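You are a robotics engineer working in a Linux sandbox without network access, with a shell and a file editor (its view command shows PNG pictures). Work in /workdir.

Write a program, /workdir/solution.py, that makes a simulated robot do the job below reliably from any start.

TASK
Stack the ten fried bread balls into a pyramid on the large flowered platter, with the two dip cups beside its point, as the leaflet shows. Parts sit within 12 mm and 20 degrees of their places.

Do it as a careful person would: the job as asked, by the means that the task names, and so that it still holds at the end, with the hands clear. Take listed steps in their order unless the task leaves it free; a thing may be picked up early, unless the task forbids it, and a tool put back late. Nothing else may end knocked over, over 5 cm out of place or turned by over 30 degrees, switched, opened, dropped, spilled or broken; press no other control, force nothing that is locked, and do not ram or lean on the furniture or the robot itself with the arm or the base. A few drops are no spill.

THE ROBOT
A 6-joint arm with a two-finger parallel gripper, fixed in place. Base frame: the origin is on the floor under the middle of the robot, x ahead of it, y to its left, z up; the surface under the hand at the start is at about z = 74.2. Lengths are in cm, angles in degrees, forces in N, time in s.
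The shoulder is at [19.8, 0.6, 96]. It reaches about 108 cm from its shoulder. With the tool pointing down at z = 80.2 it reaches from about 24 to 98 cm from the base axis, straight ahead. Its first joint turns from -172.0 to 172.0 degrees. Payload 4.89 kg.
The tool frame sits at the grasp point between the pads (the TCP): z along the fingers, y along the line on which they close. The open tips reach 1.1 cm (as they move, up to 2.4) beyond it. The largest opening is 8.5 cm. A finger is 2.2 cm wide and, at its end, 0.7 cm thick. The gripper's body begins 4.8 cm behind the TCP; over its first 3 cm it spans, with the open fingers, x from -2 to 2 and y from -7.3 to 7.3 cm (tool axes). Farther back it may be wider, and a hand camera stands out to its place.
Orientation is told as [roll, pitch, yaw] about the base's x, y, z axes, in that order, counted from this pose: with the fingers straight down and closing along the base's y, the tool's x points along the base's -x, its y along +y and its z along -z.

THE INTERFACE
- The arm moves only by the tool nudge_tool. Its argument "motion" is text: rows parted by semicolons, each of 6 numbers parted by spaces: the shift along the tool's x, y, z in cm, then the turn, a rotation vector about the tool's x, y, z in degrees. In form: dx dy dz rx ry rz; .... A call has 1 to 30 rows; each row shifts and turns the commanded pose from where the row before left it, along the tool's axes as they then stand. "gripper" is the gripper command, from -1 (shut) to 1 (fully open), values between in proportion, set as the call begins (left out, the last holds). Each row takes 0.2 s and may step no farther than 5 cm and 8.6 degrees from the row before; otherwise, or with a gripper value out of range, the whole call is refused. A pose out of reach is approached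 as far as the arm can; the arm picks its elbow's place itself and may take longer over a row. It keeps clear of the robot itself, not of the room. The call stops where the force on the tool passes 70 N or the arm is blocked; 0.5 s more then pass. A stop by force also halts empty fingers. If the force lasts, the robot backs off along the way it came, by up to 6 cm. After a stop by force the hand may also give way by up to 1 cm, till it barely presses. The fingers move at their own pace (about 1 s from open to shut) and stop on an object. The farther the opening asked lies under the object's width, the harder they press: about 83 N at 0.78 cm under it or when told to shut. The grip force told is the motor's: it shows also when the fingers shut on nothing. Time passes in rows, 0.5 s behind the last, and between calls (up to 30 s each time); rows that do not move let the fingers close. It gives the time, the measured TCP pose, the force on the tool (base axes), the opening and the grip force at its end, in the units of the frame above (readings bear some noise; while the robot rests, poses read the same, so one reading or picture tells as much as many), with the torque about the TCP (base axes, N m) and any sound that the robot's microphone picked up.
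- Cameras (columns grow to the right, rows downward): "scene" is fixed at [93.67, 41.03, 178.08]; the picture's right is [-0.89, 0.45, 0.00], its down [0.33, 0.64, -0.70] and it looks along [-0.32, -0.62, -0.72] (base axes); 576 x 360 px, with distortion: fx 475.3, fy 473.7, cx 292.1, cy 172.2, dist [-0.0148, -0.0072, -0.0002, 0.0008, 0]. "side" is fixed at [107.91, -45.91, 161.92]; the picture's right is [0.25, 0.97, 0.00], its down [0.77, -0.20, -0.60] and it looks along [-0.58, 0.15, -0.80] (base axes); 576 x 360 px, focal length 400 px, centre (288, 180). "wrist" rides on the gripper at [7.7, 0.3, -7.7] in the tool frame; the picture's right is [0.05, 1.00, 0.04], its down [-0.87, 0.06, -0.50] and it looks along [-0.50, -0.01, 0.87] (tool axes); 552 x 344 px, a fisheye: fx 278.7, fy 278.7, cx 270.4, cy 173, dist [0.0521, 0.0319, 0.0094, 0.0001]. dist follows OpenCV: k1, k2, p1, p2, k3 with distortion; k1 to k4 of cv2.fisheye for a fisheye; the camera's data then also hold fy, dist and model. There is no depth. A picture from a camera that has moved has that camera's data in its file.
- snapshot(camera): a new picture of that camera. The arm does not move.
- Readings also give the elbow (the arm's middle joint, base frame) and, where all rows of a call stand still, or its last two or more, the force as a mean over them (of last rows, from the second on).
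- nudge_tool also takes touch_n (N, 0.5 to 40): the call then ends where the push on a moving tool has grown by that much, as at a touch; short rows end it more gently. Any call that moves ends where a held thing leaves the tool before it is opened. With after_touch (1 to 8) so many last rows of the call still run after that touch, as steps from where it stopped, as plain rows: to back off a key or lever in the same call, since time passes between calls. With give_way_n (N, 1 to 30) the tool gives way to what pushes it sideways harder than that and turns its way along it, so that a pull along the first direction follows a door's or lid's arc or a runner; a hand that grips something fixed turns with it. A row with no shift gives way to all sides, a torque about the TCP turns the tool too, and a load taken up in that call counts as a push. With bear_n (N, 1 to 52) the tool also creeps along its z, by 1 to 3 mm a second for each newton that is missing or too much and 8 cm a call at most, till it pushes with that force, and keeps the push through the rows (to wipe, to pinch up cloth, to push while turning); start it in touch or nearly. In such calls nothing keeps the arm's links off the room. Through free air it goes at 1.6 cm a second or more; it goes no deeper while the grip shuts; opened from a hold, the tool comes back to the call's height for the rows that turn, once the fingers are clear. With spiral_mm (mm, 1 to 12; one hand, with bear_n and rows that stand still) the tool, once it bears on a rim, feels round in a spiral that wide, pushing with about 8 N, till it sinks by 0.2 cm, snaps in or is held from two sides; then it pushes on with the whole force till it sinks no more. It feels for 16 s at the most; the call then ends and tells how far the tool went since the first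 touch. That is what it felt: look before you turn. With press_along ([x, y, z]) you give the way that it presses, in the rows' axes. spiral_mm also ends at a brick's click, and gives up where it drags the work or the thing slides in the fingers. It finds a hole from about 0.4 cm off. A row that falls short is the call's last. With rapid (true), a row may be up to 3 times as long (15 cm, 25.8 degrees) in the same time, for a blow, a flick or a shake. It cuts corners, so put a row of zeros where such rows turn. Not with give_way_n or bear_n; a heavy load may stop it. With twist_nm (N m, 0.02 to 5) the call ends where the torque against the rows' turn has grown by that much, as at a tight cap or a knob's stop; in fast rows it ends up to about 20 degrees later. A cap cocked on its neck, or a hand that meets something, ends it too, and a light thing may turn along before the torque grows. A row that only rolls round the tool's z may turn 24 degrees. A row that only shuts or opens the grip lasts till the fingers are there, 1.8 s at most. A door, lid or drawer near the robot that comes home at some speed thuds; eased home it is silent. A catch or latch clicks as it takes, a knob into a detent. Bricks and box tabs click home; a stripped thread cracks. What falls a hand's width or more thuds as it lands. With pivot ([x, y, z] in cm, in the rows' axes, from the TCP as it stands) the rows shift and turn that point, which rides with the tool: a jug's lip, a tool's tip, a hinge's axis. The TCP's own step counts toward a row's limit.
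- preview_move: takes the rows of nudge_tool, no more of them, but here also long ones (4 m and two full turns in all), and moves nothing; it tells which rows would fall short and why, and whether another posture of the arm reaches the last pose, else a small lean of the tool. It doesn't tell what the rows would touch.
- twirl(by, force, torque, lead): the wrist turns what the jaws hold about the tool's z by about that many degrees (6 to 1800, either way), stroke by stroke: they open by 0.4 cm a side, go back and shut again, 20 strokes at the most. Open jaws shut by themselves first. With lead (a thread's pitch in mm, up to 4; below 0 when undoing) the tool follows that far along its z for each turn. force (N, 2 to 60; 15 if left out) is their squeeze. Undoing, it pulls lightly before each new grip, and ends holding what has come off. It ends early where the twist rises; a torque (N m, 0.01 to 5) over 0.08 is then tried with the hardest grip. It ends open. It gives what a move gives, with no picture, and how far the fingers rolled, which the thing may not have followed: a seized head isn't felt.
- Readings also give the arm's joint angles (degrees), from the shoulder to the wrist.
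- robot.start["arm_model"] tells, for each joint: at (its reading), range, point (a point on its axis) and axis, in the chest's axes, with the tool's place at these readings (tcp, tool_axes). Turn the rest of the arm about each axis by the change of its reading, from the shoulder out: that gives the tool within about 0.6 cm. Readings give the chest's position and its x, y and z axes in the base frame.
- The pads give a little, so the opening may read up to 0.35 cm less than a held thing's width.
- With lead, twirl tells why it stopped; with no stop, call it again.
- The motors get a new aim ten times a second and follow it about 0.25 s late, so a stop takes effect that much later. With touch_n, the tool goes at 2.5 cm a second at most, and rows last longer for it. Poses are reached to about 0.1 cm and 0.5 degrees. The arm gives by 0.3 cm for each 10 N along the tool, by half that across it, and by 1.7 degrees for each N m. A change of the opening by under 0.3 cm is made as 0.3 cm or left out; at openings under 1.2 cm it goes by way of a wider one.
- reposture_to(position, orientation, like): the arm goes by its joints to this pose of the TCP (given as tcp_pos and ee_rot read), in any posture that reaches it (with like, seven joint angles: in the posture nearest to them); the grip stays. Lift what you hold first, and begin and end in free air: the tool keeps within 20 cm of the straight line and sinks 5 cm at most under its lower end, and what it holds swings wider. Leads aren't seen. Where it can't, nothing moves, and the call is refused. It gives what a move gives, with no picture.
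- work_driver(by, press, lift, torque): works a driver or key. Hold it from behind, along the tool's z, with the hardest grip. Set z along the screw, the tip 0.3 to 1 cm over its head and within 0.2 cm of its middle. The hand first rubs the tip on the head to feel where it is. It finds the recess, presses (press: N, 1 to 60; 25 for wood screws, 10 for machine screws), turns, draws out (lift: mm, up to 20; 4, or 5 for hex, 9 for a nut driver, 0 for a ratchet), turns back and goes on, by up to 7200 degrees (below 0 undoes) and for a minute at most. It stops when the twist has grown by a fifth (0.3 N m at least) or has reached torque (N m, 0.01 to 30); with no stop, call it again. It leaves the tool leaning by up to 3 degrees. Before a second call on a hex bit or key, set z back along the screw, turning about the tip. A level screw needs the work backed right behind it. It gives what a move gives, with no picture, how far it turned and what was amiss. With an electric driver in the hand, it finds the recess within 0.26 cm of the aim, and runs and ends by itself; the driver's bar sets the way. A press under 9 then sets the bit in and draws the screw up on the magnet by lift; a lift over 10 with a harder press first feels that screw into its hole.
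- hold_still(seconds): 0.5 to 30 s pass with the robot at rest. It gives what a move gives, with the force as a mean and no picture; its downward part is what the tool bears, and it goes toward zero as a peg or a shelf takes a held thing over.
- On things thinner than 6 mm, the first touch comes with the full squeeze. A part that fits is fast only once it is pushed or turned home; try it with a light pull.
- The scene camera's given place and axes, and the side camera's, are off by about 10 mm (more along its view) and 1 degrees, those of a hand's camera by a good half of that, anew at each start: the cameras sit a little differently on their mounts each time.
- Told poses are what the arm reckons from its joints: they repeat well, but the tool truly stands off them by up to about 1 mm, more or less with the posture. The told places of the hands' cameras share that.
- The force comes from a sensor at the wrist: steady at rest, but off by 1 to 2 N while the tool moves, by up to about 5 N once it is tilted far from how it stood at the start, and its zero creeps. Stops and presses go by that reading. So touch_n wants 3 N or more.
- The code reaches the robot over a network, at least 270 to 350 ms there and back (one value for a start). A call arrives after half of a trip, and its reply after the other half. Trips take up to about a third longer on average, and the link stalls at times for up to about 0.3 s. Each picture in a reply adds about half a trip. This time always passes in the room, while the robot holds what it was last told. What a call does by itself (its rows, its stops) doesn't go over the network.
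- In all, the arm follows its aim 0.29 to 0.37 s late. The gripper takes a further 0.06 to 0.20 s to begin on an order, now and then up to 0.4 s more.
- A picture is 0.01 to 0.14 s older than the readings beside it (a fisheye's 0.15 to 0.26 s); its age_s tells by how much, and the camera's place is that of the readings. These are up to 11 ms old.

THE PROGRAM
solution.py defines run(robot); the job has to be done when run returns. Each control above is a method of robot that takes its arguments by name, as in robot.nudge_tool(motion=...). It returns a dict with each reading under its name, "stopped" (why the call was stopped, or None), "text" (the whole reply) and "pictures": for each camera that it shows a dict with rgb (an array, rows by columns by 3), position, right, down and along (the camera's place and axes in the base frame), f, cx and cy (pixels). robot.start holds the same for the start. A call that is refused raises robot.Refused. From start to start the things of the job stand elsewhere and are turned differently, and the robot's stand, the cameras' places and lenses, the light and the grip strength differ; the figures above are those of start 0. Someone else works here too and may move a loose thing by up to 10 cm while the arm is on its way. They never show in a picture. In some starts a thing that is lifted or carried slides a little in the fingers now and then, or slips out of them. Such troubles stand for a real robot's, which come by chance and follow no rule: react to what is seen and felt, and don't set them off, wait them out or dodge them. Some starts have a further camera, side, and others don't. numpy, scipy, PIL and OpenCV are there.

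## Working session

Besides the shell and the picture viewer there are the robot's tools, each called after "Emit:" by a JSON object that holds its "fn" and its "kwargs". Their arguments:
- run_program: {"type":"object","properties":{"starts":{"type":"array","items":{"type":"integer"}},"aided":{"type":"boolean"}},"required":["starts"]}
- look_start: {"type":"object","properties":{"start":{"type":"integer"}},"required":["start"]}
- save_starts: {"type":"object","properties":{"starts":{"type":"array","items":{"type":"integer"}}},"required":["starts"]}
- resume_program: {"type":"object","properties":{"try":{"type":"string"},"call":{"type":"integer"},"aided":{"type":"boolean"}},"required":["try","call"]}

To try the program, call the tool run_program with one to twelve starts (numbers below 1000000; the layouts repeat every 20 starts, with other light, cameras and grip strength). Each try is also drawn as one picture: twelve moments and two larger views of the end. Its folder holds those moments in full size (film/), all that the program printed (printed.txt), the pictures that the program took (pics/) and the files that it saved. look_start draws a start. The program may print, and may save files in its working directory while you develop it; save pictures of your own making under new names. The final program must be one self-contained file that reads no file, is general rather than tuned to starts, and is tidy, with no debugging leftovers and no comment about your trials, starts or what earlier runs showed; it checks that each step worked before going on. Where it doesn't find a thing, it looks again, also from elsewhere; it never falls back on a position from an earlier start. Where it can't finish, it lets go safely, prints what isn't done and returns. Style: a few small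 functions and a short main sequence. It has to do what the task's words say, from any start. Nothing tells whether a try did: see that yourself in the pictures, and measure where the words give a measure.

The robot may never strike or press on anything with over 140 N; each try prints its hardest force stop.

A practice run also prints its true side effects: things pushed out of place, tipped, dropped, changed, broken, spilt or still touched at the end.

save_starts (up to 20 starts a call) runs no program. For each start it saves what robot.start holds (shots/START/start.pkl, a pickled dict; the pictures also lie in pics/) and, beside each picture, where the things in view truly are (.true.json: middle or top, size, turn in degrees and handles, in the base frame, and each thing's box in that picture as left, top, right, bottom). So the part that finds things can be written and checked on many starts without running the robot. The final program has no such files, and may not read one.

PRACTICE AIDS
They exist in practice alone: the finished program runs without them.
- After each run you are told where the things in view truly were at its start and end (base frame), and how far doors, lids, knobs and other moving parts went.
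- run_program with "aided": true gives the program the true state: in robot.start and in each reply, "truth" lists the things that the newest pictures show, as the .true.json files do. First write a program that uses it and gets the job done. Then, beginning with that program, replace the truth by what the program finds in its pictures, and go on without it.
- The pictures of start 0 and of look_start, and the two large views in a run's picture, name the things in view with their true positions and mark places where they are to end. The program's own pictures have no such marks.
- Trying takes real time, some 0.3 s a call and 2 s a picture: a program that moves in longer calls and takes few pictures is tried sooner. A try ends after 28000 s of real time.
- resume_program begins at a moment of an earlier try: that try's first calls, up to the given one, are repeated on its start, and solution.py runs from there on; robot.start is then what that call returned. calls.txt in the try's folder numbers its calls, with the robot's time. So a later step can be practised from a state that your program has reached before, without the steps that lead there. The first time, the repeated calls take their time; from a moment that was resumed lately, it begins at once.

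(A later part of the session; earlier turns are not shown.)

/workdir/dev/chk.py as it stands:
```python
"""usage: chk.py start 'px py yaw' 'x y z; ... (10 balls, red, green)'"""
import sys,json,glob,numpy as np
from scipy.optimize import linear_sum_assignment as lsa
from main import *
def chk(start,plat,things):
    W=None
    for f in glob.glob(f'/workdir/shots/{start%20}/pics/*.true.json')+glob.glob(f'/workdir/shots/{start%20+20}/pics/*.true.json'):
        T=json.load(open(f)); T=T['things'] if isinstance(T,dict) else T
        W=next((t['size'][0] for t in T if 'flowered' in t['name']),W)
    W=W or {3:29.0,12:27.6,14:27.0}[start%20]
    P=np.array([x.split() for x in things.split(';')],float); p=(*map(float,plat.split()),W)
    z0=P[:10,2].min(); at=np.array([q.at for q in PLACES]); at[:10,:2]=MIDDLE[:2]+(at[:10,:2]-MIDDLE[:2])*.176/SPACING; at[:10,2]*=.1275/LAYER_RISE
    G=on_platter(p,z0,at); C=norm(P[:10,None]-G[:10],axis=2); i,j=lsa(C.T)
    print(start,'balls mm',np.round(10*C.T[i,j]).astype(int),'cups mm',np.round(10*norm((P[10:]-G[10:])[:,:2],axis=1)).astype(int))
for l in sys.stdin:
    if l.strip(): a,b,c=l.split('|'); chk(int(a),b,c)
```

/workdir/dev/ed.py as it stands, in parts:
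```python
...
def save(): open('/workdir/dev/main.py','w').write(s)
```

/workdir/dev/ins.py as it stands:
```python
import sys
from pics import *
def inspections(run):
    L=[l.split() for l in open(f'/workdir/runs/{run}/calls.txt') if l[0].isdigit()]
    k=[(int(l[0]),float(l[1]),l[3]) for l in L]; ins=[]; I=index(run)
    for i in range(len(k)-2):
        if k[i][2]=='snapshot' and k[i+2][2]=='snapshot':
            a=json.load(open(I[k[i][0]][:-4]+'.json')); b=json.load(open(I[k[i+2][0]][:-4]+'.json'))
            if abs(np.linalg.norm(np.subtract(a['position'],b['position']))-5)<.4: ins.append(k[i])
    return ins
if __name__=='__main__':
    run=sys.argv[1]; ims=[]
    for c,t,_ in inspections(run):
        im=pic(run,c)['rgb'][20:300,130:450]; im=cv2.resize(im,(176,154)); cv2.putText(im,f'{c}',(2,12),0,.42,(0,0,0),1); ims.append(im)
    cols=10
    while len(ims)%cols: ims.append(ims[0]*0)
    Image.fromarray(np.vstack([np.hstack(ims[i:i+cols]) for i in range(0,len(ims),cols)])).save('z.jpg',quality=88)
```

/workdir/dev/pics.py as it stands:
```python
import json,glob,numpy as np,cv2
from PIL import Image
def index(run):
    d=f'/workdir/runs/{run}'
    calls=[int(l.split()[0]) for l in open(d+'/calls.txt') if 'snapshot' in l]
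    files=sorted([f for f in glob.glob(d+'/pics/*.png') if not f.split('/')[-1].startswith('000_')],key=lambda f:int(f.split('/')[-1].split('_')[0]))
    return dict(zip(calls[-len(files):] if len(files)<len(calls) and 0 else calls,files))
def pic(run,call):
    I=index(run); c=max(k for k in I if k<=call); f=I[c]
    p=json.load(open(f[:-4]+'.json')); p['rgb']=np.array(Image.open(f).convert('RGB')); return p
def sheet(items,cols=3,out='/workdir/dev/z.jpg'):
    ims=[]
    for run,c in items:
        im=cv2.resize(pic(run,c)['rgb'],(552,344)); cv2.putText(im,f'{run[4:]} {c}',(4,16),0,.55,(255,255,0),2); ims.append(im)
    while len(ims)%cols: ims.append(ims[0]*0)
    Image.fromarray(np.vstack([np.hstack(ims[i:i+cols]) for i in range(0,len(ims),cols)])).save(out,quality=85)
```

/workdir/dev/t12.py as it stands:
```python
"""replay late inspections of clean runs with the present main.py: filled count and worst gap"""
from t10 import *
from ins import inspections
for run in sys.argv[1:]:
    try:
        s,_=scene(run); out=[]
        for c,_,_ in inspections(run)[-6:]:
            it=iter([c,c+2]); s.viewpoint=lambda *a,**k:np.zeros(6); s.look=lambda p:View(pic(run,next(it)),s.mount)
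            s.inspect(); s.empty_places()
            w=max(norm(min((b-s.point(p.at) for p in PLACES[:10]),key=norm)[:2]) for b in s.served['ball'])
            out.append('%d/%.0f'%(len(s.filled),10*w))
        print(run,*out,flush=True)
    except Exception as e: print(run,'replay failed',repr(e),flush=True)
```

Emit:
{"fn": "run_program", "kwargs": {"starts": [164,165,166,167,168,169,170,171,172,173,174,175]}}

```text
start 164: the program ran to its end; ended at 1370 s after 656 calls; force stops 0; side effects: none; picture: runs/076_start164/film.png
truly, at the start (base frame, cm): fried bread ball middle [37.9, -44.2, 76.3], turned 83.0 degrees; fried bread ball middle [70.4, 12.8, 76.3], turned -130.0 degrees; fried bread ball middle [46.5, -43.0, 76.3], turned 60.0 degrees; fried bread ball middle [79.1, 14.5, 76.3], turned 69.0 degrees; fried bread ball middle [47.3, -36.8, 76.3], turned 38.0 degrees; fried bread ball middle [76.3, 22.8, 76.3], turned 50.0 degrees; fried bread ball middle [41.5, -32.0, 76.3], turned 140.0 degrees; fried bread ball middle [69.4, 21.2, 76.3], turned -136.0 degrees; fried bread ball middle [35.1, -38.1, 76.3], turned 108.0 degrees; fried bread ball middle [64.9, 15.8, 76.3], turned -93.0 degrees; tomato sauce cup middle [51.3, 11.0, 75.3], turned -134.0 degrees; mint chutney cup middle [27.1, -27.2, 75.3], turned -121.0 degrees; steel draining plate middle [43.2, -39.7, 74.4], turned 41.0 degrees
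truly, at the end (base frame, cm): fried bread ball middle [55.8, -14.0, 76.4], turned 112.0 degrees; fried bread ball middle [58.1, -16.0, 80.0], turned 142.0 degrees; fried bread ball middle [64.6, -11.1, 76.4], turned 91.0 degrees; fried bread ball middle [58.9, -13.1, 83.6], turned 41.0 degrees; fried bread ball middle [57.6, -18.9, 76.4], turned -12.0 degrees; fried bread ball middle [56.5, -11.2, 80.1], turned 20.0 degrees; fried bread ball middle [61.0, -15.2, 76.4], turned 111.0 degrees; fried bread ball middle [61.7, -12.2, 80.0], turned -103.0 degrees; fried bread ball middle [59.3, -10.3, 76.4], turned 24.0 degrees; fried bread ball middle [54.4, -9.3, 76.4], turned -133.0 degrees; tomato sauce cup middle [56.5, -2.8, 75.8], turned 148.0 degrees; mint chutney cup middle [48.2, -12.3, 75.8], turned -99.0 degrees; large flowered platter middle [57.0, -11.6, 74.6], turned -131.0 degrees; platter leaflet middle [84.3, -26.5, 87.9], turned -124.0 degrees; steel draining plate middle [43.2, -39.7, 74.4], turned 41.0 degrees
Looking again: the ball has slid in the fingers
The pyramid and both cups are in place.

start 165: the program ran to its end; ended at 1409 s after 631 calls; force stops 0; side effects: none; picture: runs/076_start165/film.png
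truly, at the start (base frame, cm): fried bread ball middle [38.0, -60.4, 76.4], turned 58.0 degrees; fried bread ball middle [83.3, -20.1, 76.4], turned -126.0 degrees; fried bread ball middle [44.7, -58.3, 76.4], turned 11.0 degrees; fried bread ball middle [89.4, -14.2, 76.4], turned 105.0 degrees; fried bread ball middle [47.0, -49.9, 76.4], turned 75.0 degrees; fried bread ball middle [84.8, -6.6, 76.4], turned -73.0 degrees; fried bread ball middle [38.7, -46.1, 76.4], turned -30.0 degrees; fried bread ball middle [77.6, -8.4, 76.4], turned -45.0 degrees; fried bread ball middle [34.6, -52.0, 76.4], turned -31.0 degrees; fried bread ball middle [78.0, -15.6, 76.4], turned 49.0 degrees; tomato sauce cup middle [31.7, -37.9, 75.3], turned 16.0 degrees; mint chutney cup middle [67.3, 2.4, 75.3], turned -19.0 degrees
truly, at the end (base frame, cm): fried bread ball middle [57.9, -33.8, 76.5], turned -22.0 degrees; fried bread ball middle [58.1, -26.0, 80.0], turned -142.0 degrees; fried bread ball middle [65.8, -27.5, 76.5], turned 46.0 degrees; fried bread ball middle [59.9, -28.2, 83.5], turned 75.0 degrees; fried bread ball middle [56.9, -28.8, 76.5], turned 109.0 degrees; fried bread ball middle [62.9, -27.9, 80.0], turned -40.0 degrees; fried bread ball middle [61.8, -30.6, 76.5], turned -75.0 degrees; fried bread ball middle [56.2, -23.7, 76.5], turned -71.0 degrees; fried bread ball middle [61.1, -25.5, 76.5], turned -116.0 degrees; fried bread ball middle [58.9, -31.1, 80.0], turned -35.0 degrees; tomato sauce cup middle [59.6, -17.8, 75.9], turned -59.0 degrees; mint chutney cup middle [49.9, -25.8, 75.9], turned 6.0 degrees; large flowered platter middle [58.5, -26.6, 74.7], turned -141.0 degrees; platter leaflet middle [75.2, -52.1, 86.3], turned -135.0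 degrees; steel draining plate middle [82.9, -12.9, 74.4], turned 42.0 degrees; steel draining plate middle [40.7, -53.3, 74.4], turned 50.0 degrees
Looking again: the red cup has moved
The pyramid and both cups are in place.

start 166: the program ran to its end; ended at 1398 s after 622 calls; force stops 0; side effects: none; picture: runs/076_start166/film.png
truly, at the start (base frame, cm): fried bread ball middle [33.8, -58.0, 77.0], turned 98.0 degrees; fried bread ball middle [91.0, -14.2, 77.0], turned -56.0 degrees; fried bread ball middle [43.0, -56.7, 77.0], turned 47.0 degrees; fried bread ball middle [97.0, -11.0, 77.0], turned 26.0 degrees; fried bread ball middle [47.7, -50.5, 77.0], turned -111.0 degrees; fried bread ball middle [93.2, -2.5, 77.0], turned 159.0 degrees; fried bread ball middle [40.3, -44.2, 77.0], turned 81.0 degrees; fried bread ball middle [87.2, -3.6, 77.0], turned 43.0 degrees; fried bread ball middle [34.1, -47.3, 77.0], turned 33.0 degrees; fried bread ball middle [82.4, -8.6, 77.0], turned 150.0 degrees; tomato sauce cup middle [70.1, -4.0, 75.9], turned -11.0 degrees; mint chutney cup middle [48.4, -23.2, 75.9], turned 172.0 degrees; steel draining plate middle [40.1, -52.5, 75.0], turned 23.0 degrees; large flowered platter middle [67.4, -32.7, 75.3], turned -140.0 degrees
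truly, at the end (base frame, cm): fried bread ball middle [66.0, -35.0, 77.1], turned 134.0 degrees; fried bread ball middle [71.9, -33.9, 80.7], turned -28.0 degrees; fried bread ball middle [75.0, -33.5, 77.1], turned 86.0 degrees; fried bread ball middle [69.0, -34.9, 84.4], turned 2.0 degrees; fried bread ball middle [66.7, -40.5, 77.1], turned 165.0 degrees; fried bread ball middle [66.9, -32.3, 80.9], turned 136.0 degrees; fried bread ball middle [69.7, -31.7, 77.1], turned -1.0 degrees; fried bread ball middle [67.8, -37.6, 80.7], turned -37.0 degrees; fried bread ball middle [70.9, -36.9, 77.1], turned 11.0 degrees; fried bread ball middle [65.1, -30.1, 77.1], turned 103.0 degrees; tomato sauce cup middle [68.3, -23.7, 76.5], turned -83.0 degrees; mint chutney cup middle [58.3, -32.1, 76.5], turned -160.0 degrees; large flowered platter middle [67.4, -32.7, 75.3], turned -140.0 degrees; platter leaflet middle [85.3, -56.4, 88.5], turned -142.0 degrees
The pyramid and both cups are in place.

start 167: the program ran to its end; ended at 1203 s after 566 calls; force stops 0; side effects: none; picture: runs/076_start167/film.png
truly, at the start (base frame, cm): fried bread ball middle [31.2, -61.2, 75.9], turned 80.0 degrees; fried bread ball middle [80.4, -32.5, 75.9], turned 15.0 degrees; fried bread ball middle [37.6, -55.8, 75.9], turned -6.0 degrees; fried bread ball middle [85.5, -34.6, 75.9], turned 161.0 degrees; fried bread ball middle [35.8, -48.9, 75.9], turned 102.0 degrees; fried bread ball middle [88.7, -23.7, 75.9], turned -32.0 degrees; fried bread ball middle [26.8, -50.5, 75.9], turned 8.0 degrees; fried bread ball middle [83.0, -22.7, 75.9], turned -96.0 degrees; fried bread ball middle [26.9, -57.6, 75.9], turned 28.0 degrees; fried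 bread ball middle [77.9, -25.1, 75.9], turned -141.0 degrees; tomato sauce cup middle [71.7, -10.1, 74.9], turned 3.0 degrees; mint chutney cup middle [43.1, -22.8, 74.9], turned -33.0 degrees; large flowered platter middle [57.2, -34.4, 74.3], turned -150.0 degrees
truly, at the end (base frame, cm): fried bread ball middle [63.8, -36.3, 75.9], turned 113.0 degrees; fried bread ball middle [61.0, -36.1, 79.1], turned 46.0 degrees; fried bread ball middle [55.8, -40.8, 75.9], turned -89.0 degrees; fried bread ball middle [58.4, -36.1, 82.3], turned 134.0 degrees; fried bread ball middle [59.8, -33.7, 75.9], turned 18.0 degrees; fried bread ball middle [57.0, -33.8, 79.1], turned -55.0 degrees; fried bread ball middle [59.7, -38.4, 75.9], turned -19.0 degrees; fried bread ball middle [57.0, -38.5, 79.2], turned 178.0 degrees; fried bread ball middle [55.8, -36.2, 75.9], turned 60.0 degrees; fried bread ball middle [55.6, -31.4, 75.9], turned 169.0 degrees; tomato sauce cup middle [59.5, -26.8, 75.4], turned -73.0 degrees; mint chutney cup middle [49.6, -32.6, 75.4], turned -8.0 degrees; large flowered platter middle [57.3, -34.5, 74.3], turned -150.0 degrees; platter leaflet middle [64.0, -68.7, 86.8], turned -151.0 degrees; steel draining plate middle [83.0, -28.0, 74.1], turned 13.0 degrees; steel draining plate middle [32.5, -54.8, 74.1], turned 70.0 degrees
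The pyramid and both cups are in place.

start 168: the program ran to its end; ended at 1492 s after 694 calls; force stops 0; side effects: none; picture: runs/076_start168/film.png
truly, at the start (base frame, cm): fried bread ball middle [36.4, -53.1, 75.9], turned -56.0 degrees; fried bread ball middle [88.9, -25.5, 75.9], turned 103.0 degrees; fried bread ball middle [42.5, -54.7, 75.9], turned 10.0 degrees; fried bread ball middle [95.2, -21.7, 75.9], turned -17.0 degrees; fried bread ball middle [46.1, -45.1, 75.9], turned 74.0 degrees; fried bread ball middle [96.1, -15.6, 75.9], turned 173.0 degrees; fried bread ball middle [38.5, -42.1, 75.9], turned 74.0 degrees; fried bread ball middle [86.2, -13.9, 75.9], turned -147.0 degrees; fried bread ball middle [33.2, -48.4, 75.9], turned 84.0 degrees; fried bread ball middle [86.0, -20.2, 75.9], turned -1.0 degrees; tomato sauce cup middle [67.6, -5.0, 74.9], turned -160.0 degrees; mint chutney cup middle [31.2, -33.1, 74.9], turned -87.0 degrees
truly, at the end (base frame, cm): fried bread ball middle [56.0, -33.4, 76.0], turned 13.0 degrees; fried bread ball middle [63.4, -30.1, 79.4], turned 112.0 degrees; fried bread ball middle [66.2, -31.1, 76.0], turned 18.0 degrees; fried bread ball middle [60.5, -29.5, 82.8], turned -72.0 degrees; fried bread ball middle [57.8, -28.3, 76.0], turned 82.0 degrees; fried bread ball middle [60.0, -26.4, 79.5], turned 123.0 degrees; fried bread ball middle [61.1, -32.1, 76.0], turned 21.0 degrees; fried bread ball middle [59.3, -23.6, 76.0], turned -173.0 degrees; fried bread ball middle [62.7, -27.2, 76.0], turned 154.0 degrees; fried bread ball middle [58.2, -31.3, 79.4], turned 65.0 degrees; tomato sauce cup middle [64.9, -19.8, 75.4], turned 98.0 degrees; mint chutney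 cup middle [52.8, -22.6, 75.4], turned -88.0 degrees; large flowered platter middle [60.0, -27.0, 74.2], turned -168.0 degrees; platter leaflet middle [74.7, -55.6, 86.1], turned -145.0 degrees; steel draining plate middle [40.2, -48.3, 74.0], turned 34.0 degrees; steel draining plate middle [90.8, -18.7, 74.0], turned 34.0 degrees
The pyramid and both cups are in place.

start 169: the program ran to its end; ended at 1601 s after 723 calls; force stops 0; side effects: none; picture: runs/076_start169/film.png
truly, at the start (base frame, cm): fried bread ball middle [32.8, -66.7, 77.2], turned 2.0 degrees; fried bread ball middle [83.5, -25.1, 77.2], turned -39.0 degrees; fried bread ball middle [43.4, -68.1, 77.2], turned -111.0 degrees; fried bread ball middle [93.4, -21.0, 77.2], turned -20.0 degrees; fried bread ball middle [41.5, -59.4, 77.2], turned 117.0 degrees; fried bread ball middle [90.5, -13.7, 77.2], turned -57.0 degrees; fried bread ball middle [38.1, -54.7, 77.2], turned -96.0 degrees; fried bread ball middle [84.5, -13.6, 77.2], turned 162.0 degrees; fried bread ball middle [28.6, -60.9, 77.2], turned -143.0 degrees; fried bread ball middle [77.3, -17.7, 77.2], turned 58.0 degrees; tomato sauce cup middle [30.8, -37.0, 76.1], turned 106.0 degrees; mint chutney cup middle [72.8, -9.3, 76.1], turned 141.0 degrees; steel draining plate middle [36.8, -62.1, 75.4], turned 35.0 degrees; large flowered platter middle [58.5, -37.8, 75.5], turned -155.0 degrees
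truly, at the end (base frame, cm): fried bread ball middle [56.2, -44.6, 77.3], turned -90.0 degrees; fried bread ball middle [62.2, -40.0, 80.7], turned -6.0 degrees; fried bread ball middle [56.9, -34.6, 77.3], turned -145.0 degrees; fried bread ball middle [59.3, -39.8, 83.9], turned -39.0 degrees; fried bread ball middle [56.7, -39.5, 77.3], turned 147.0 degrees; fried bread ball middle [58.2, -37.2, 80.6], turned -86.0 degrees; fried bread ball middle [60.7, -42.2, 77.3], turned -123.0 degrees; fried bread ball middle [57.8, -42.2, 80.6], turned 74.0 degrees; fried bread ball middle [61.0, -37.7, 77.3], turned 129.0 degrees; fried bread ball middle [64.9, -40.3, 77.3], turned 88.0 degrees; tomato sauce cup middle [61.5, -30.1, 76.6], turned 27.0 degrees; mint chutney cup middle [50.6, -35.2, 76.6], turned 162.0 degrees; large flowered platter middle [58.5, -37.8, 75.5], turned -155.0 degrees; platter leaflet middle [84.4, -53.3, 87.1], turned -154.0 degrees; steel draining plate middle [36.8, -62.1, 75.4], turned 35.0 degrees
Looking again: the ball has slid in the fingers
The pyramid and both cups are in place.

start 170: the program ran to its end; ended at 1275 s after 597 calls; force stops 0; side effects: none; picture: runs/076_start170/film.png
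truly, at the start (base frame, cm): fried bread ball middle [43.8, -42.2, 76.1], turned -26.0 degrees; fried bread ball middle [80.1, 2.1, 76.1], turned 18.0 degrees; fried bread ball middle [51.1, -40.7, 76.1], turned -124.0 degrees; fried bread ball middle [81.6, 9.4, 76.1], turned 47.0 degrees; fried bread ball middle [50.1, -33.5, 76.1], turned 122.0 degrees; fried bread ball middle [72.9, 15.9, 76.1], turned -37.0 degrees; fried bread ball middle [43.7, -31.2, 76.1], turned 148.0 degrees; fried bread ball middle [70.1, 11.3, 76.1], turned 83.0 degrees; fried bread ball middle [37.8, -38.1, 76.1], turned -158.0 degrees; fried bread ball middle [71.0, 5.0, 76.1], turned -132.0 degrees; tomato sauce cup middle [50.1, 5.3, 75.1], turned 88.0 degrees; mint chutney cup middle [48.4, -1.5, 75.1], turned -106.0 degrees; large flowered platter middle [62.1, -12.9, 74.6], turned -126.0 degrees; steel draining plate middle [44.6, -38.8, 74.4], turned 61.0 degrees
truly, at the end (base frame, cm): fried bread ball middle [63.1, -19.6, 76.2], turned -109.0 degrees; fried bread ball middle [61.5, -12.5, 79.2], turned -4.0 degrees; fried bread ball middle [68.8, -11.9, 76.2], turned -88.0 degrees; fried bread ball middle [63.7, -14.1, 82.3], turned 24.0 degrees; fried bread ball middle [61.0, -15.1, 76.2], turned 158.0 degrees; fried bread ball middle [66.1, -12.9, 79.2], turned -4.0 degrees; fried bread ball middle [65.9, -15.6, 76.2], turned 120.0 degrees; fried bread ball middle [59.3, -10.9, 76.2], turned -2.0 degrees; fried bread ball middle [64.0, -11.3, 76.2], turned 117.0 degrees; fried bread ball middle [63.4, -16.8, 79.2], turned 144.0 degrees; tomato sauce cup middle [61.0, -5.3, 75.6], turned 39.0 degrees; mint chutney cup middle [54.3, -14.3, 75.6], turned -84.0 degrees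; platter leaflet middle [85.3, -22.1, 86.4], turned -121.0 degrees; large flowered platter middle [62.1, -12.9, 74.6], turned -126.0 degrees; steel draining plate middle [76.1, 8.4, 74.4], turned 87.0 degrees; steel draining plate middle [44.6, -38.8, 74.4], turned 61.0 degrees
The pyramid and both cups are in place.

start 171: the program ran to its end; ended at 1743 s after 794 calls; force stops 0; side effects: none; picture: runs/076_start171/film.png
truly, at the start (base frame, cm): fried bread ball middle [63.2, -44.8, 76.4], turned -65.0 degrees; fried bread ball middle [100.9, 11.5, 76.4], turned -154.0 degrees; fried bread ball middle [69.8, -43.9, 76.4], turned -180.0 degrees; fried bread ball middle [103.2, 20.5, 76.4], turned -49.0 degrees; fried bread ball middle [70.0, -33.6, 76.4], turned 145.0 degrees; fried bread ball middle [94.8, 25.2, 76.4], turned -110.0 degrees; fried bread ball middle [61.9, -35.6, 76.4], turned -47.0 degrees; fried bread ball middle [91.8, 17.9, 76.4], turned 84.0 degrees; fried bread ball middle [58.5, -40.6, 76.4], turned 45.0 degrees; fried bread ball middle [94.8, 11.6, 76.4], turned -127.0 degrees; tomato sauce cup middle [58.4, -8.1, 75.3], turned 149.0 degrees; mint chutney cup middle [80.2, 16.2, 75.3], turned 63.0 degrees
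truly, at the end (base frame, cm): fried bread ball middle [75.2, -16.2, 76.5], turned -15.0 degrees; fried bread ball middle [78.4, -9.0, 80.0], turned 135.0 degrees; fried bread ball middle [84.7, -13.1, 76.5], turned 170.0 degrees; fried bread ball middle [79.0, -11.8, 83.5], turned -113.0 degrees; fried bread ball middle [76.3, -10.9, 76.5], turned 136.0 degrees; fried bread ball middle [82.0, -12.4, 80.1], turned -122.0 degrees; fried bread ball middle [80.1, -14.4, 76.5], turned -133.0 degrees; fried bread ball middle [77.7, -6.3, 76.5], turned 18.0 degrees; fried bread ball middle [81.1, -9.8, 76.5], turned 100.0 degrees; fried bread ball middle [77.1, -13.8, 79.8], turned -70.0 degrees; tomato sauce cup middle [82.8, -2.1, 75.8], turned 33.0 degrees; mint chutney cup middle [71.0, -5.7, 75.8], turned 47.0 degrees; large flowered platter middle [78.6, -9.6, 74.7], turned -163.0 degrees; platter leaflet middle [104.8, -21.8, 86.9], turned -124.0 degrees; steel draining plate middle [65.0, -40.7, 74.5], turned 67.0 degrees
The pyramid and both cups are in place.

start 172: the program ran to its end; ended at 1367 s after 609 calls; force stops 0; side effects: none; picture: runs/076_start172/film.png
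truly, at the start (base frame, cm): fried bread ball middle [32.9, -62.4, 75.8], turned -32.0 degrees; fried bread ball middle [80.1, -17.3, 75.8], turned -91.0 degrees; fried bread ball middle [41.2, -58.3, 75.8], turned -131.0 degrees; fried bread ball middle [87.4, -14.1, 75.8], turned 118.0 degrees; fried bread ball middle [41.3, -51.9, 75.8], turned -28.0 degrees; fried bread ball middle [88.8, -6.4, 75.8], turned -150.0 degrees; fried bread ball middle [36.6, -46.9, 75.8], turned 116.0 degrees; fried bread ball middle [79.4, -7.2, 75.8], turned 114.0 degrees; fried bread ball middle [29.1, -57.3, 75.8], turned -12.0 degrees; fried bread ball middle [75.6, -12.4, 75.8], turned 105.0 degrees; tomato sauce cup middle [68.4, -4.5, 74.8], turned -47.0 degrees; mint chutney cup middle [34.2, -35.6, 74.8], turned 72.0 degrees; steel draining plate middle [37.4, -55.1, 74.0], turned 55.0 degrees
truly, at the end (base frame, cm): fried bread ball middle [59.0, -39.8, 75.9], turned 48.0 degrees; fried bread ball middle [65.3, -35.8, 79.5], turned -68.0 degrees; fried bread ball middle [68.1, -36.3, 75.9], turned -110.0 degrees; fried bread ball middle [61.8, -32.5, 79.4], turned 81.0 degrees; fried bread ball middle [60.0, -34.7, 75.9], turned 12.0 degrees; fried bread ball middle [62.4, -35.3, 82.9], turned 169.0 degrees; fried bread ball middle [63.6, -38.0, 75.9], turned 78.0 degrees; fried bread ball middle [60.8, -37.5, 79.4], turned -164.0 degrees; fried bread ball middle [64.5, -33.2, 75.9], turned 69.0 degrees; fried bread ball middle [60.6, -29.8, 75.9], turned 112.0 degrees; tomato sauce cup middle [65.7, -25.5, 75.3], turned -136.0 degrees; mint chutney cup middle [53.9, -29.8, 75.3], turned 83.0 degrees; large flowered platter middle [61.9, -33.2, 74.2], turned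 -160.0 degrees; platter leaflet middle [76.3, -61.2, 87.2], turned -129.0 degrees; steel draining plate middle [37.4, -55.1, 74.0], turned 55.0 degrees
The pyramid and both cups are in place.

start 173: the program ran to its end; ended at 1307 s after 610 calls; force stops 0; side effects: none; picture: runs/076_start173/film.png
truly, at the start (base frame, cm): fried bread ball middle [37.9, -52.1, 77.5], turned 85.0 degrees; fried bread ball middle [77.4, 1.0, 77.5], turned -83.0 degrees; fried bread ball middle [45.1, -52.7, 77.5], turned -148.0 degrees; fried bread ball middle [82.5, 4.6, 77.5], turned 108.0 degrees; fried bread ball middle [48.5, -44.2, 77.5], turned -56.0 degrees; fried bread ball middle [77.1, 10.4, 77.5], turned -115.0 degrees; fried bread ball middle [42.9, -40.5, 77.5], turned -119.0 degrees; fried bread ball middle [71.0, 8.9, 77.5], turned -9.0 degrees; fried bread ball middle [35.7, -45.1, 77.5], turned -106.0 degrees; fried bread ball middle [69.3, 1.8, 77.5], turned -146.0 degrees; tomato sauce cup middle [34.7, -25.9, 76.4], turned -124.0 degrees; mint chutney cup middle [53.9, 2.2, 76.4], turned 147.0 degrees; large flowered platter middle [62.0, -17.7, 75.8], turned -131.0 degrees; platter leaflet middle [88.6, -37.9, 89.0], turned -136.0 degrees; steel draining plate middle [41.9, -47.2, 75.4], turned 41.0 degrees; steel draining plate middle [75.3, 6.2, 75.4], turned 60.0 degrees
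truly, at the end (base frame, cm): fried bread ball middle [61.0, -20.2, 77.6], turned 120.0 degrees; fried bread ball middle [66.7, -18.1, 81.2], turned -70.0 degrees; fried bread ball middle [59.2, -15.4, 77.6], turned -172.0 degrees; fried bread ball middle [64.1, -19.2, 85.0], turned 82.0 degrees; fried bread ball middle [62.7, -25.1, 77.6], turned -139.0 degrees; fried bread ball middle [61.6, -17.2, 81.4], turned -134.0 degrees; fried bread ball middle [64.3, -16.0, 77.6], turned 161.0 degrees; fried bread ball middle [63.4, -22.1, 81.3], turned -94.0 degrees; fried bread ball middle [66.3, -21.1, 77.6], turned -133.0 degrees; fried bread ball middle [69.8, -17.3, 77.6], turned -85.0 degrees; tomato sauce cup middle [61.5, -8.6, 76.9], turned 163.0 degrees; mint chutney cup middle [53.0, -18.5, 76.9], turned 175.0 degrees; large flowered platter middle [62.0, -17.7, 75.8], turned -131.0 degrees; platter leaflet middle [88.6, -37.9, 89.0], turned -136.0 degrees; steel draining plate middle [75.3, 6.2, 75.4], turned 60.0 degrees
The pyramid and both cups are in place.

start 174: the program ran to its end; ended at 1536 s after 683 calls; force stops 0; side effects: none; picture: runs/076_start174/film.png
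truly, at the start (base frame, cm): fried bread ball middle [48.7, -45.4, 75.5], turned -54.0 degrees; fried bread ball middle [87.0, -7.0, 75.5], turned -79.0 degrees; fried bread ball middle [54.8, -43.9, 75.5], turned 137.0 degrees; fried bread ball middle [94.0, -7.6, 75.5], turned 179.0 degrees; fried bread ball middle [55.0, -38.0, 75.5], turned -8.0 degrees; fried bread ball middle [95.8, 0.6, 75.5], turned 96.0 degrees; fried bread ball middle [46.6, -35.3, 75.5], turned 129.0 degrees; fried bread ball middle [89.2, 5.4, 75.5], turned -165.0 degrees; fried bread ball middle [42.4, -41.1, 75.5], turned 100.0 degrees; fried bread ball middle [84.5, -0.7, 75.5], turned 176.0 degrees; tomato sauce cup middle [46.4, -23.5, 74.5], turned 107.0 degrees; mint chutney cup middle [72.0, 3.6, 74.5], turned -116.0 degrees; steel draining plate middle [49.1, -42.1, 73.7], turned 64.0 degrees
truly, at the end (base frame, cm): fried bread ball middle [74.3, -29.7, 75.7], turned -130.0 degrees; fried bread ball middle [74.7, -26.6, 78.8], turned -158.0 degrees; fried bread ball middle [80.5, -21.2, 75.7], turned 179.0 degrees; fried bread ball middle [72.7, -21.7, 79.0], turned 163.0 degrees; fried bread ball middle [72.2, -24.6, 75.7], turned 73.0 degrees; fried bread ball middle [75.1, -23.7, 82.2], turned 82.0 degrees; fried bread ball middle [77.6, -25.3, 75.7], turned 101.0 degrees; fried bread ball middle [77.8, -22.4, 79.0], turned -126.0 degrees; fried bread ball middle [75.4, -20.7, 75.7], turned 22.0 degrees; fried bread ball middle [70.3, -20.0, 75.7], turned 158.0 degrees; tomato sauce cup middle [72.2, -13.9, 75.0], turned 38.0 degrees; mint chutney cup middle [64.9, -23.7, 75.0], turned -85.0 degrees; large flowered platter middle [73.3, -22.4, 73.9], turned -127.0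 degrees; platter leaflet middle [94.7, -45.5, 85.9], turned -125.0 degrees; steel draining plate middle [89.9, -1.7, 73.7], turned 24.0 degrees; steel draining plate middle [49.1, -42.1, 73.7], turned 64.0 degrees
The pyramid and both cups are in place.

start 175: the program ran to its end; ended at 1263 s after 582 calls; force stops 0; side effects: none; picture: runs/076_start175/film.png
truly, at the start (base frame, cm): fried bread ball middle [38.1, -46.7, 77.0], turned -8.0 degrees; fried bread ball middle [89.4, -2.2, 77.0], turned 23.0 degrees; fried bread ball middle [44.8, -41.2, 77.0], turned -42.0 degrees; fried bread ball middle [93.7, 3.3, 77.0], turned 133.0 degrees; fried bread ball middle [43.9, -35.2, 77.0], turned -71.0 degrees; fried bread ball middle [88.7, 11.3, 77.0], turned 117.0 degrees; fried bread ball middle [34.4, -33.8, 77.0], turned -120.0 degrees; fried bread ball middle [81.3, 6.5, 77.0], turned 32.0 degrees; fried bread ball middle [32.7, -40.7, 77.0], turned 133.0 degrees; fried bread ball middle [82.4, 0.2, 77.0], turned -3.0 degrees; tomato sauce cup middle [63.4, 13.7, 76.0], turned 161.0 degrees; mint chutney cup middle [39.4, -17.3, 76.0], turned 120.0 degrees; large flowered platter middle [62.5, -19.3, 75.4], turned -142.0 degrees; steel draining plate middle [38.4, -40.6, 75.0], turned 64.0 degrees; platter leaflet middle [85.3, -43.5, 88.1], turned -128.0 degrees
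truly, at the end (base frame, cm): fried bread ball middle [70.3, -20.2, 77.2], turned 18.0 degrees; fried bread ball middle [62.0, -18.7, 80.9], turned -35.0 degrees; fried bread ball middle [61.7, -27.0, 77.2], turned 41.0 degrees; fried bread ball middle [64.0, -21.3, 84.3], turned 97.0 degrees; fried bread ball middle [60.9, -21.4, 77.2], turned -20.0 degrees; fried bread ball middle [67.1, -20.5, 80.7], turned 148.0 degrees; fried bread ball middle [65.9, -23.5, 77.2], turned -124.0 degrees; fried bread ball middle [60.2, -16.4, 77.2], turned 16.0 degrees; fried bread ball middle [64.9, -18.2, 77.2], turned -141.0 degrees; fried bread ball middle [62.7, -24.0, 80.7], turned 85.0 degrees; tomato sauce cup middle [63.8, -10.4, 76.5], turned 78.0 degrees; mint chutney cup middle [53.5, -18.4, 76.5], turned 137.0 degrees; large flowered platter middle [62.5, -19.3, 75.4], turned -142.0 degrees; platter leaflet middle [85.3, -43.5, 88.1], turned -128.0 degrees; steel draining plate middle [38.4, -40.6, 75.0], turned 64.0 degrees
The pyramid and both cups are in place.
```

```bash
cd /workdir/dev; cmp ../solution.py ../runs/076_start175/solution.py && echo "solution.py is the file that ran"; grep -nE "open\(|truth|pickle|import (os|sys|json)|TODO" ../solution.py; python3 chk.py <<'E'
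164|57.0 -11.6 -131|55.8 -14.0 76.4;58.1 -16.0 80.0;64.6 -11.1 76.4;58.9 -13.1 83.6;57.6 -18.9 76.4;56.5 -11.2 80.1;61.0 -15.2 76.4;61.7 -12.2 80.0;59.3 -10.3 76.4;54.4 -9.3 76.4;56.5 -2.8 0;48.2 -12.3 0
165|58.5 -26.6 -141|57.9 -33.8 76.5;58.1 -26.0 80.0;65.8 -27.5 76.5;59.9 -28.2 83.5;56.9 -28.8 76.5;62.9 -27.9 80.0;61.8 -30.6 76.5;56.2 -23.7 76.5;61.1 -25.5 76.5;58.9 -31.1 80.0;59.6 -17.8 0;49.9 -25.8 0
166|67.4 -32.7 -140|66.0 -35.0 77.1;71.9 -33.9 80.7;75.0 -33.5 77.1;69.0 -34.9 84.4;66.7 -40.5 77.1;66.9 -32.3 80.9;69.7 -31.7 77.1;67.8 -37.6 80.7;70.9 -36.9 77.1;65.1 -30.1 77.1;68.3 -23.7 0;58.3 -32.1 0
167|57.3 -34.5 -150|63.8 -36.3 75.9;61.0 -36.1 79.1;55.8 -40.8 75.9;58.4 -36.1 82.3;59.8 -33.7 75.9;57.0 -33.8 79.1;59.7 -38.4 75.9;57.0 -38.5 79.2;55.8 -36.2 75.9;55.6 -31.4 75.9;59.5 -26.8 0;49.6 -32.6 0
168|60.0 -27.0 -168|56.0 -33.4 76.0;63.4 -30.1 79.4;66.2 -31.1 76.0;60.5 -29.5 82.8;57.8 -28.3 76.0;60.0 -26.4 79.5;61.1 -32.1 76.0;59.3 -23.6 76.0;62.7 -27.2 76.0;58.2 -31.3 79.4;64.9 -19.8 0;52.8 -22.6 0
169|58.5 -37.8 -155|56.2 -44.6 77.3;62.2 -40.0 80.7;56.9 -34.6 77.3;59.3 -39.8 83.9;56.7 -39.5 77.3;58.2 -37.2 80.6;60.7 -42.2 77.3;57.8 -42.2 80.6;61.0 -37.7 77.3;64.9 -40.3 77.3;61.5 -30.1 0;50.6 -35.2 0
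170|62.1 -12.9 -126|63.1 -19.6 76.2;61.5 -12.5 79.2;68.8 -11.9 76.2;63.7 -14.1 82.3;61.0 -15.1 76.2;66.1 -12.9 79.2;65.9 -15.6 76.2;59.3 -10.9 76.2;64.0 -11.3 76.2;63.4 -16.8 79.2;61.0 -5.3 0;54.3 -14.3 0
171|78.6 -9.6 -163|75.2 -16.2 76.5;78.4 -9.0 80.0;84.7 -13.1 76.5;79.0 -11.8 83.5;76.3 -10.9 76.5;82.0 -12.4 80.1;80.1 -14.4 76.5;77.7 -6.3 76.5;81.1 -9.8 76.5;77.1 -13.8 79.8;82.8 -2.1 0;71.0 -5.7 0
172|61.9 -33.2 -160|59.0 -39.8 75.9;65.3 -35.8 79.5;68.1 -36.3 75.9;61.8 -32.5 79.4;60.0 -34.7 75.9;62.4 -35.3 82.9;63.6 -38.0 75.9;60.8 -37.5 79.4;64.5 -33.2 75.9;60.6 -29.8 75.9;65.7 -25.5 0;53.9 -29.8 0
173|62.0 -17.7 -131|61.0 -20.2 77.6;66.7 -18.1 81.2;59.2 -15.4 77.6;64.1 -19.2 85.0;62.7 -25.1 77.6;61.6 -17.2 81.4;64.3 -16.0 77.6;63.4 -22.1 81.3;66.3 -21.1 77.6;69.8 -17.3 77.6;61.5 -8.6 0;53.0 -18.5 0
174|73.3 -22.4 -127|74.3 -29.7 75.7;74.7 -26.6 78.8;80.5 -21.2 75.7;72.7 -21.7 79.0;72.2 -24.6 75.7;75.1 -23.7 82.2;77.6 -25.3 75.7;77.8 -22.4 79.0;75.4 -20.7 75.7;70.3 -20.0 75.7;72.2 -13.9 0;64.9 -23.7 0
175|62.5 -19.3 -142|70.3 -20.2 77.2;62.0 -18.7 80.9;61.7 -27.0 77.2;64.0 -21.3 84.3;60.9 -21.4 77.2;67.1 -20.5 80.7;65.9 -23.5 77.2;60.2 -16.4 77.2;64.9 -18.2 77.2;62.7 -24.0 80.7;63.8 -10.4 0;53.5 -18.4 0
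E
python3 - <<'E'
from ins import *
ims=[]
for s in range(164,176):
    run=f'076_start{s}'; I=inspections(run)
    L=[l.split(None,4) for l in open(f'/workdir/runs/{run}/calls.txt') if l[0].isdigit()]
    print(s,'inspections',len(I),'stops',[(l[0],l[4].strip()[:60]) for l in L if len(l)>4])
    im=cv2.resize(pic(run,I[-1][0]+2)['rgb'],(442,275)); cv2.putText(im,str(s),(4,18),0,.6,(0,0,0),2); ims.append(im)
Image.fromarray(np.vstack([np.hstack(ims[i:i+4]) for i in (0,4,8)])).save('z.jpg',quality=88)
E
```

```text
solution.py is the file that ran
164 balls mm [2 0 2 2 5 0 1 3 1 2] cups mm [1 1]
165 balls mm [1 3 2 2 3 3 1 2 2 2] cups mm [1 1]
166 balls mm [2 2 0 6 4 1 4 2 2 4] cups mm [1 1]
167 balls mm [1 4 1 1 4 5 1 2 3 2] cups mm [1 0]
168 balls mm [2 2 0 6 5 1 3 3 1 4] cups mm [1 2]
169 balls mm [2 2 0 5 2 4 3 1 1 2] cups mm [1 1]
170 balls mm [1 3 4 5 5 4 3 2 3 2] cups mm [1 1]
171 balls mm [0 1 3 5 1 1 3 1 1 3] cups mm [1 1]
172 balls mm [1 1 1 2 1 3 1 2 2 3] cups mm [1 1]
173 balls mm [3 4 0 1 5 1 2 2 2 3] cups mm [0 1]
174 balls mm [4 3 4 5 5 6 4 4 4 4] cups mm [1 0]
175 balls mm [2 3 2 5 7 2 3 4 2 3] cups mm [0 1]
164 inspections 14 stops []
165 inspections 14 stops []
166 inspections 14 stops []
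167 inspections 13 stops []
168 inspections 15 stops []
169 inspections 15 stops []
170 inspections 13 stops []
171 inspections 17 stops []
172 inspections 13 stops []
173 inspections 13 stops []
174 inspections 15 stops []
175 inspections 13 stops []
```

View /workdir/dev/z.jpg

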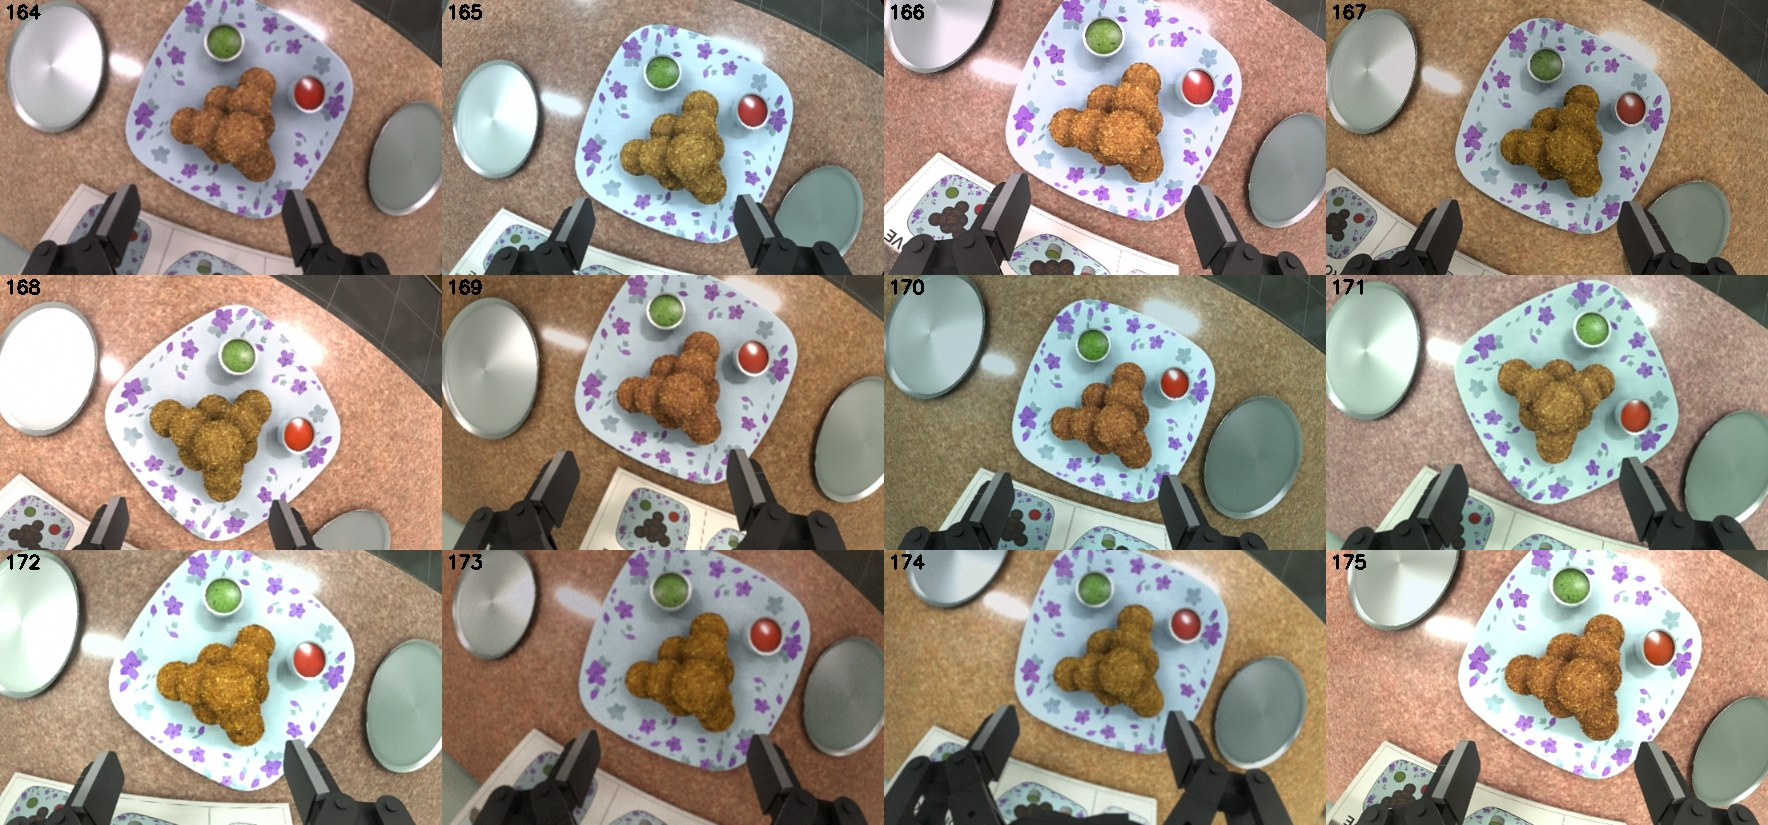

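```bash
cd /workdir/dev && sed 's/\[-6:\]/[1:]/' t12.py > t13.py && echo 076_start166 076_start168 076_start169 076_start171 076_start174 | OMP_NUM_THREADS=1 xargs -P 2 -n 1 python3 t13.py; cmp ../solution.py main_v10.py && echo "final in place"
```

```text
076_start168 1/1 2/2 3/2 4/2 5/1 6/3 7/3 8/3 8/2 9/2 9/2 10/5 11/4 12/5
076_start166 1/1 2/2 3/3 4/2 5/2 6/2 7/2 8/3 9/2 9/2 10/5 11/5 12/6
076_start171 1/1 2/2 3/2 4/2 5/3 6/3 6/3 7/3 7/4 8/2 8/3 9/3 9/2 10/5 11/3 12/4
076_start169 1/1 2/2 3/3 4/1 5/3 6/2 7/2 7/3 8/2 9/2 9/1 10/4 11/4 12/4
076_start174 1/2 2/3 3/2 4/3 4/5 5/4 6/5 7/4 8/3 9/3 9/3 10/6 11/5 12/6
final in place
```

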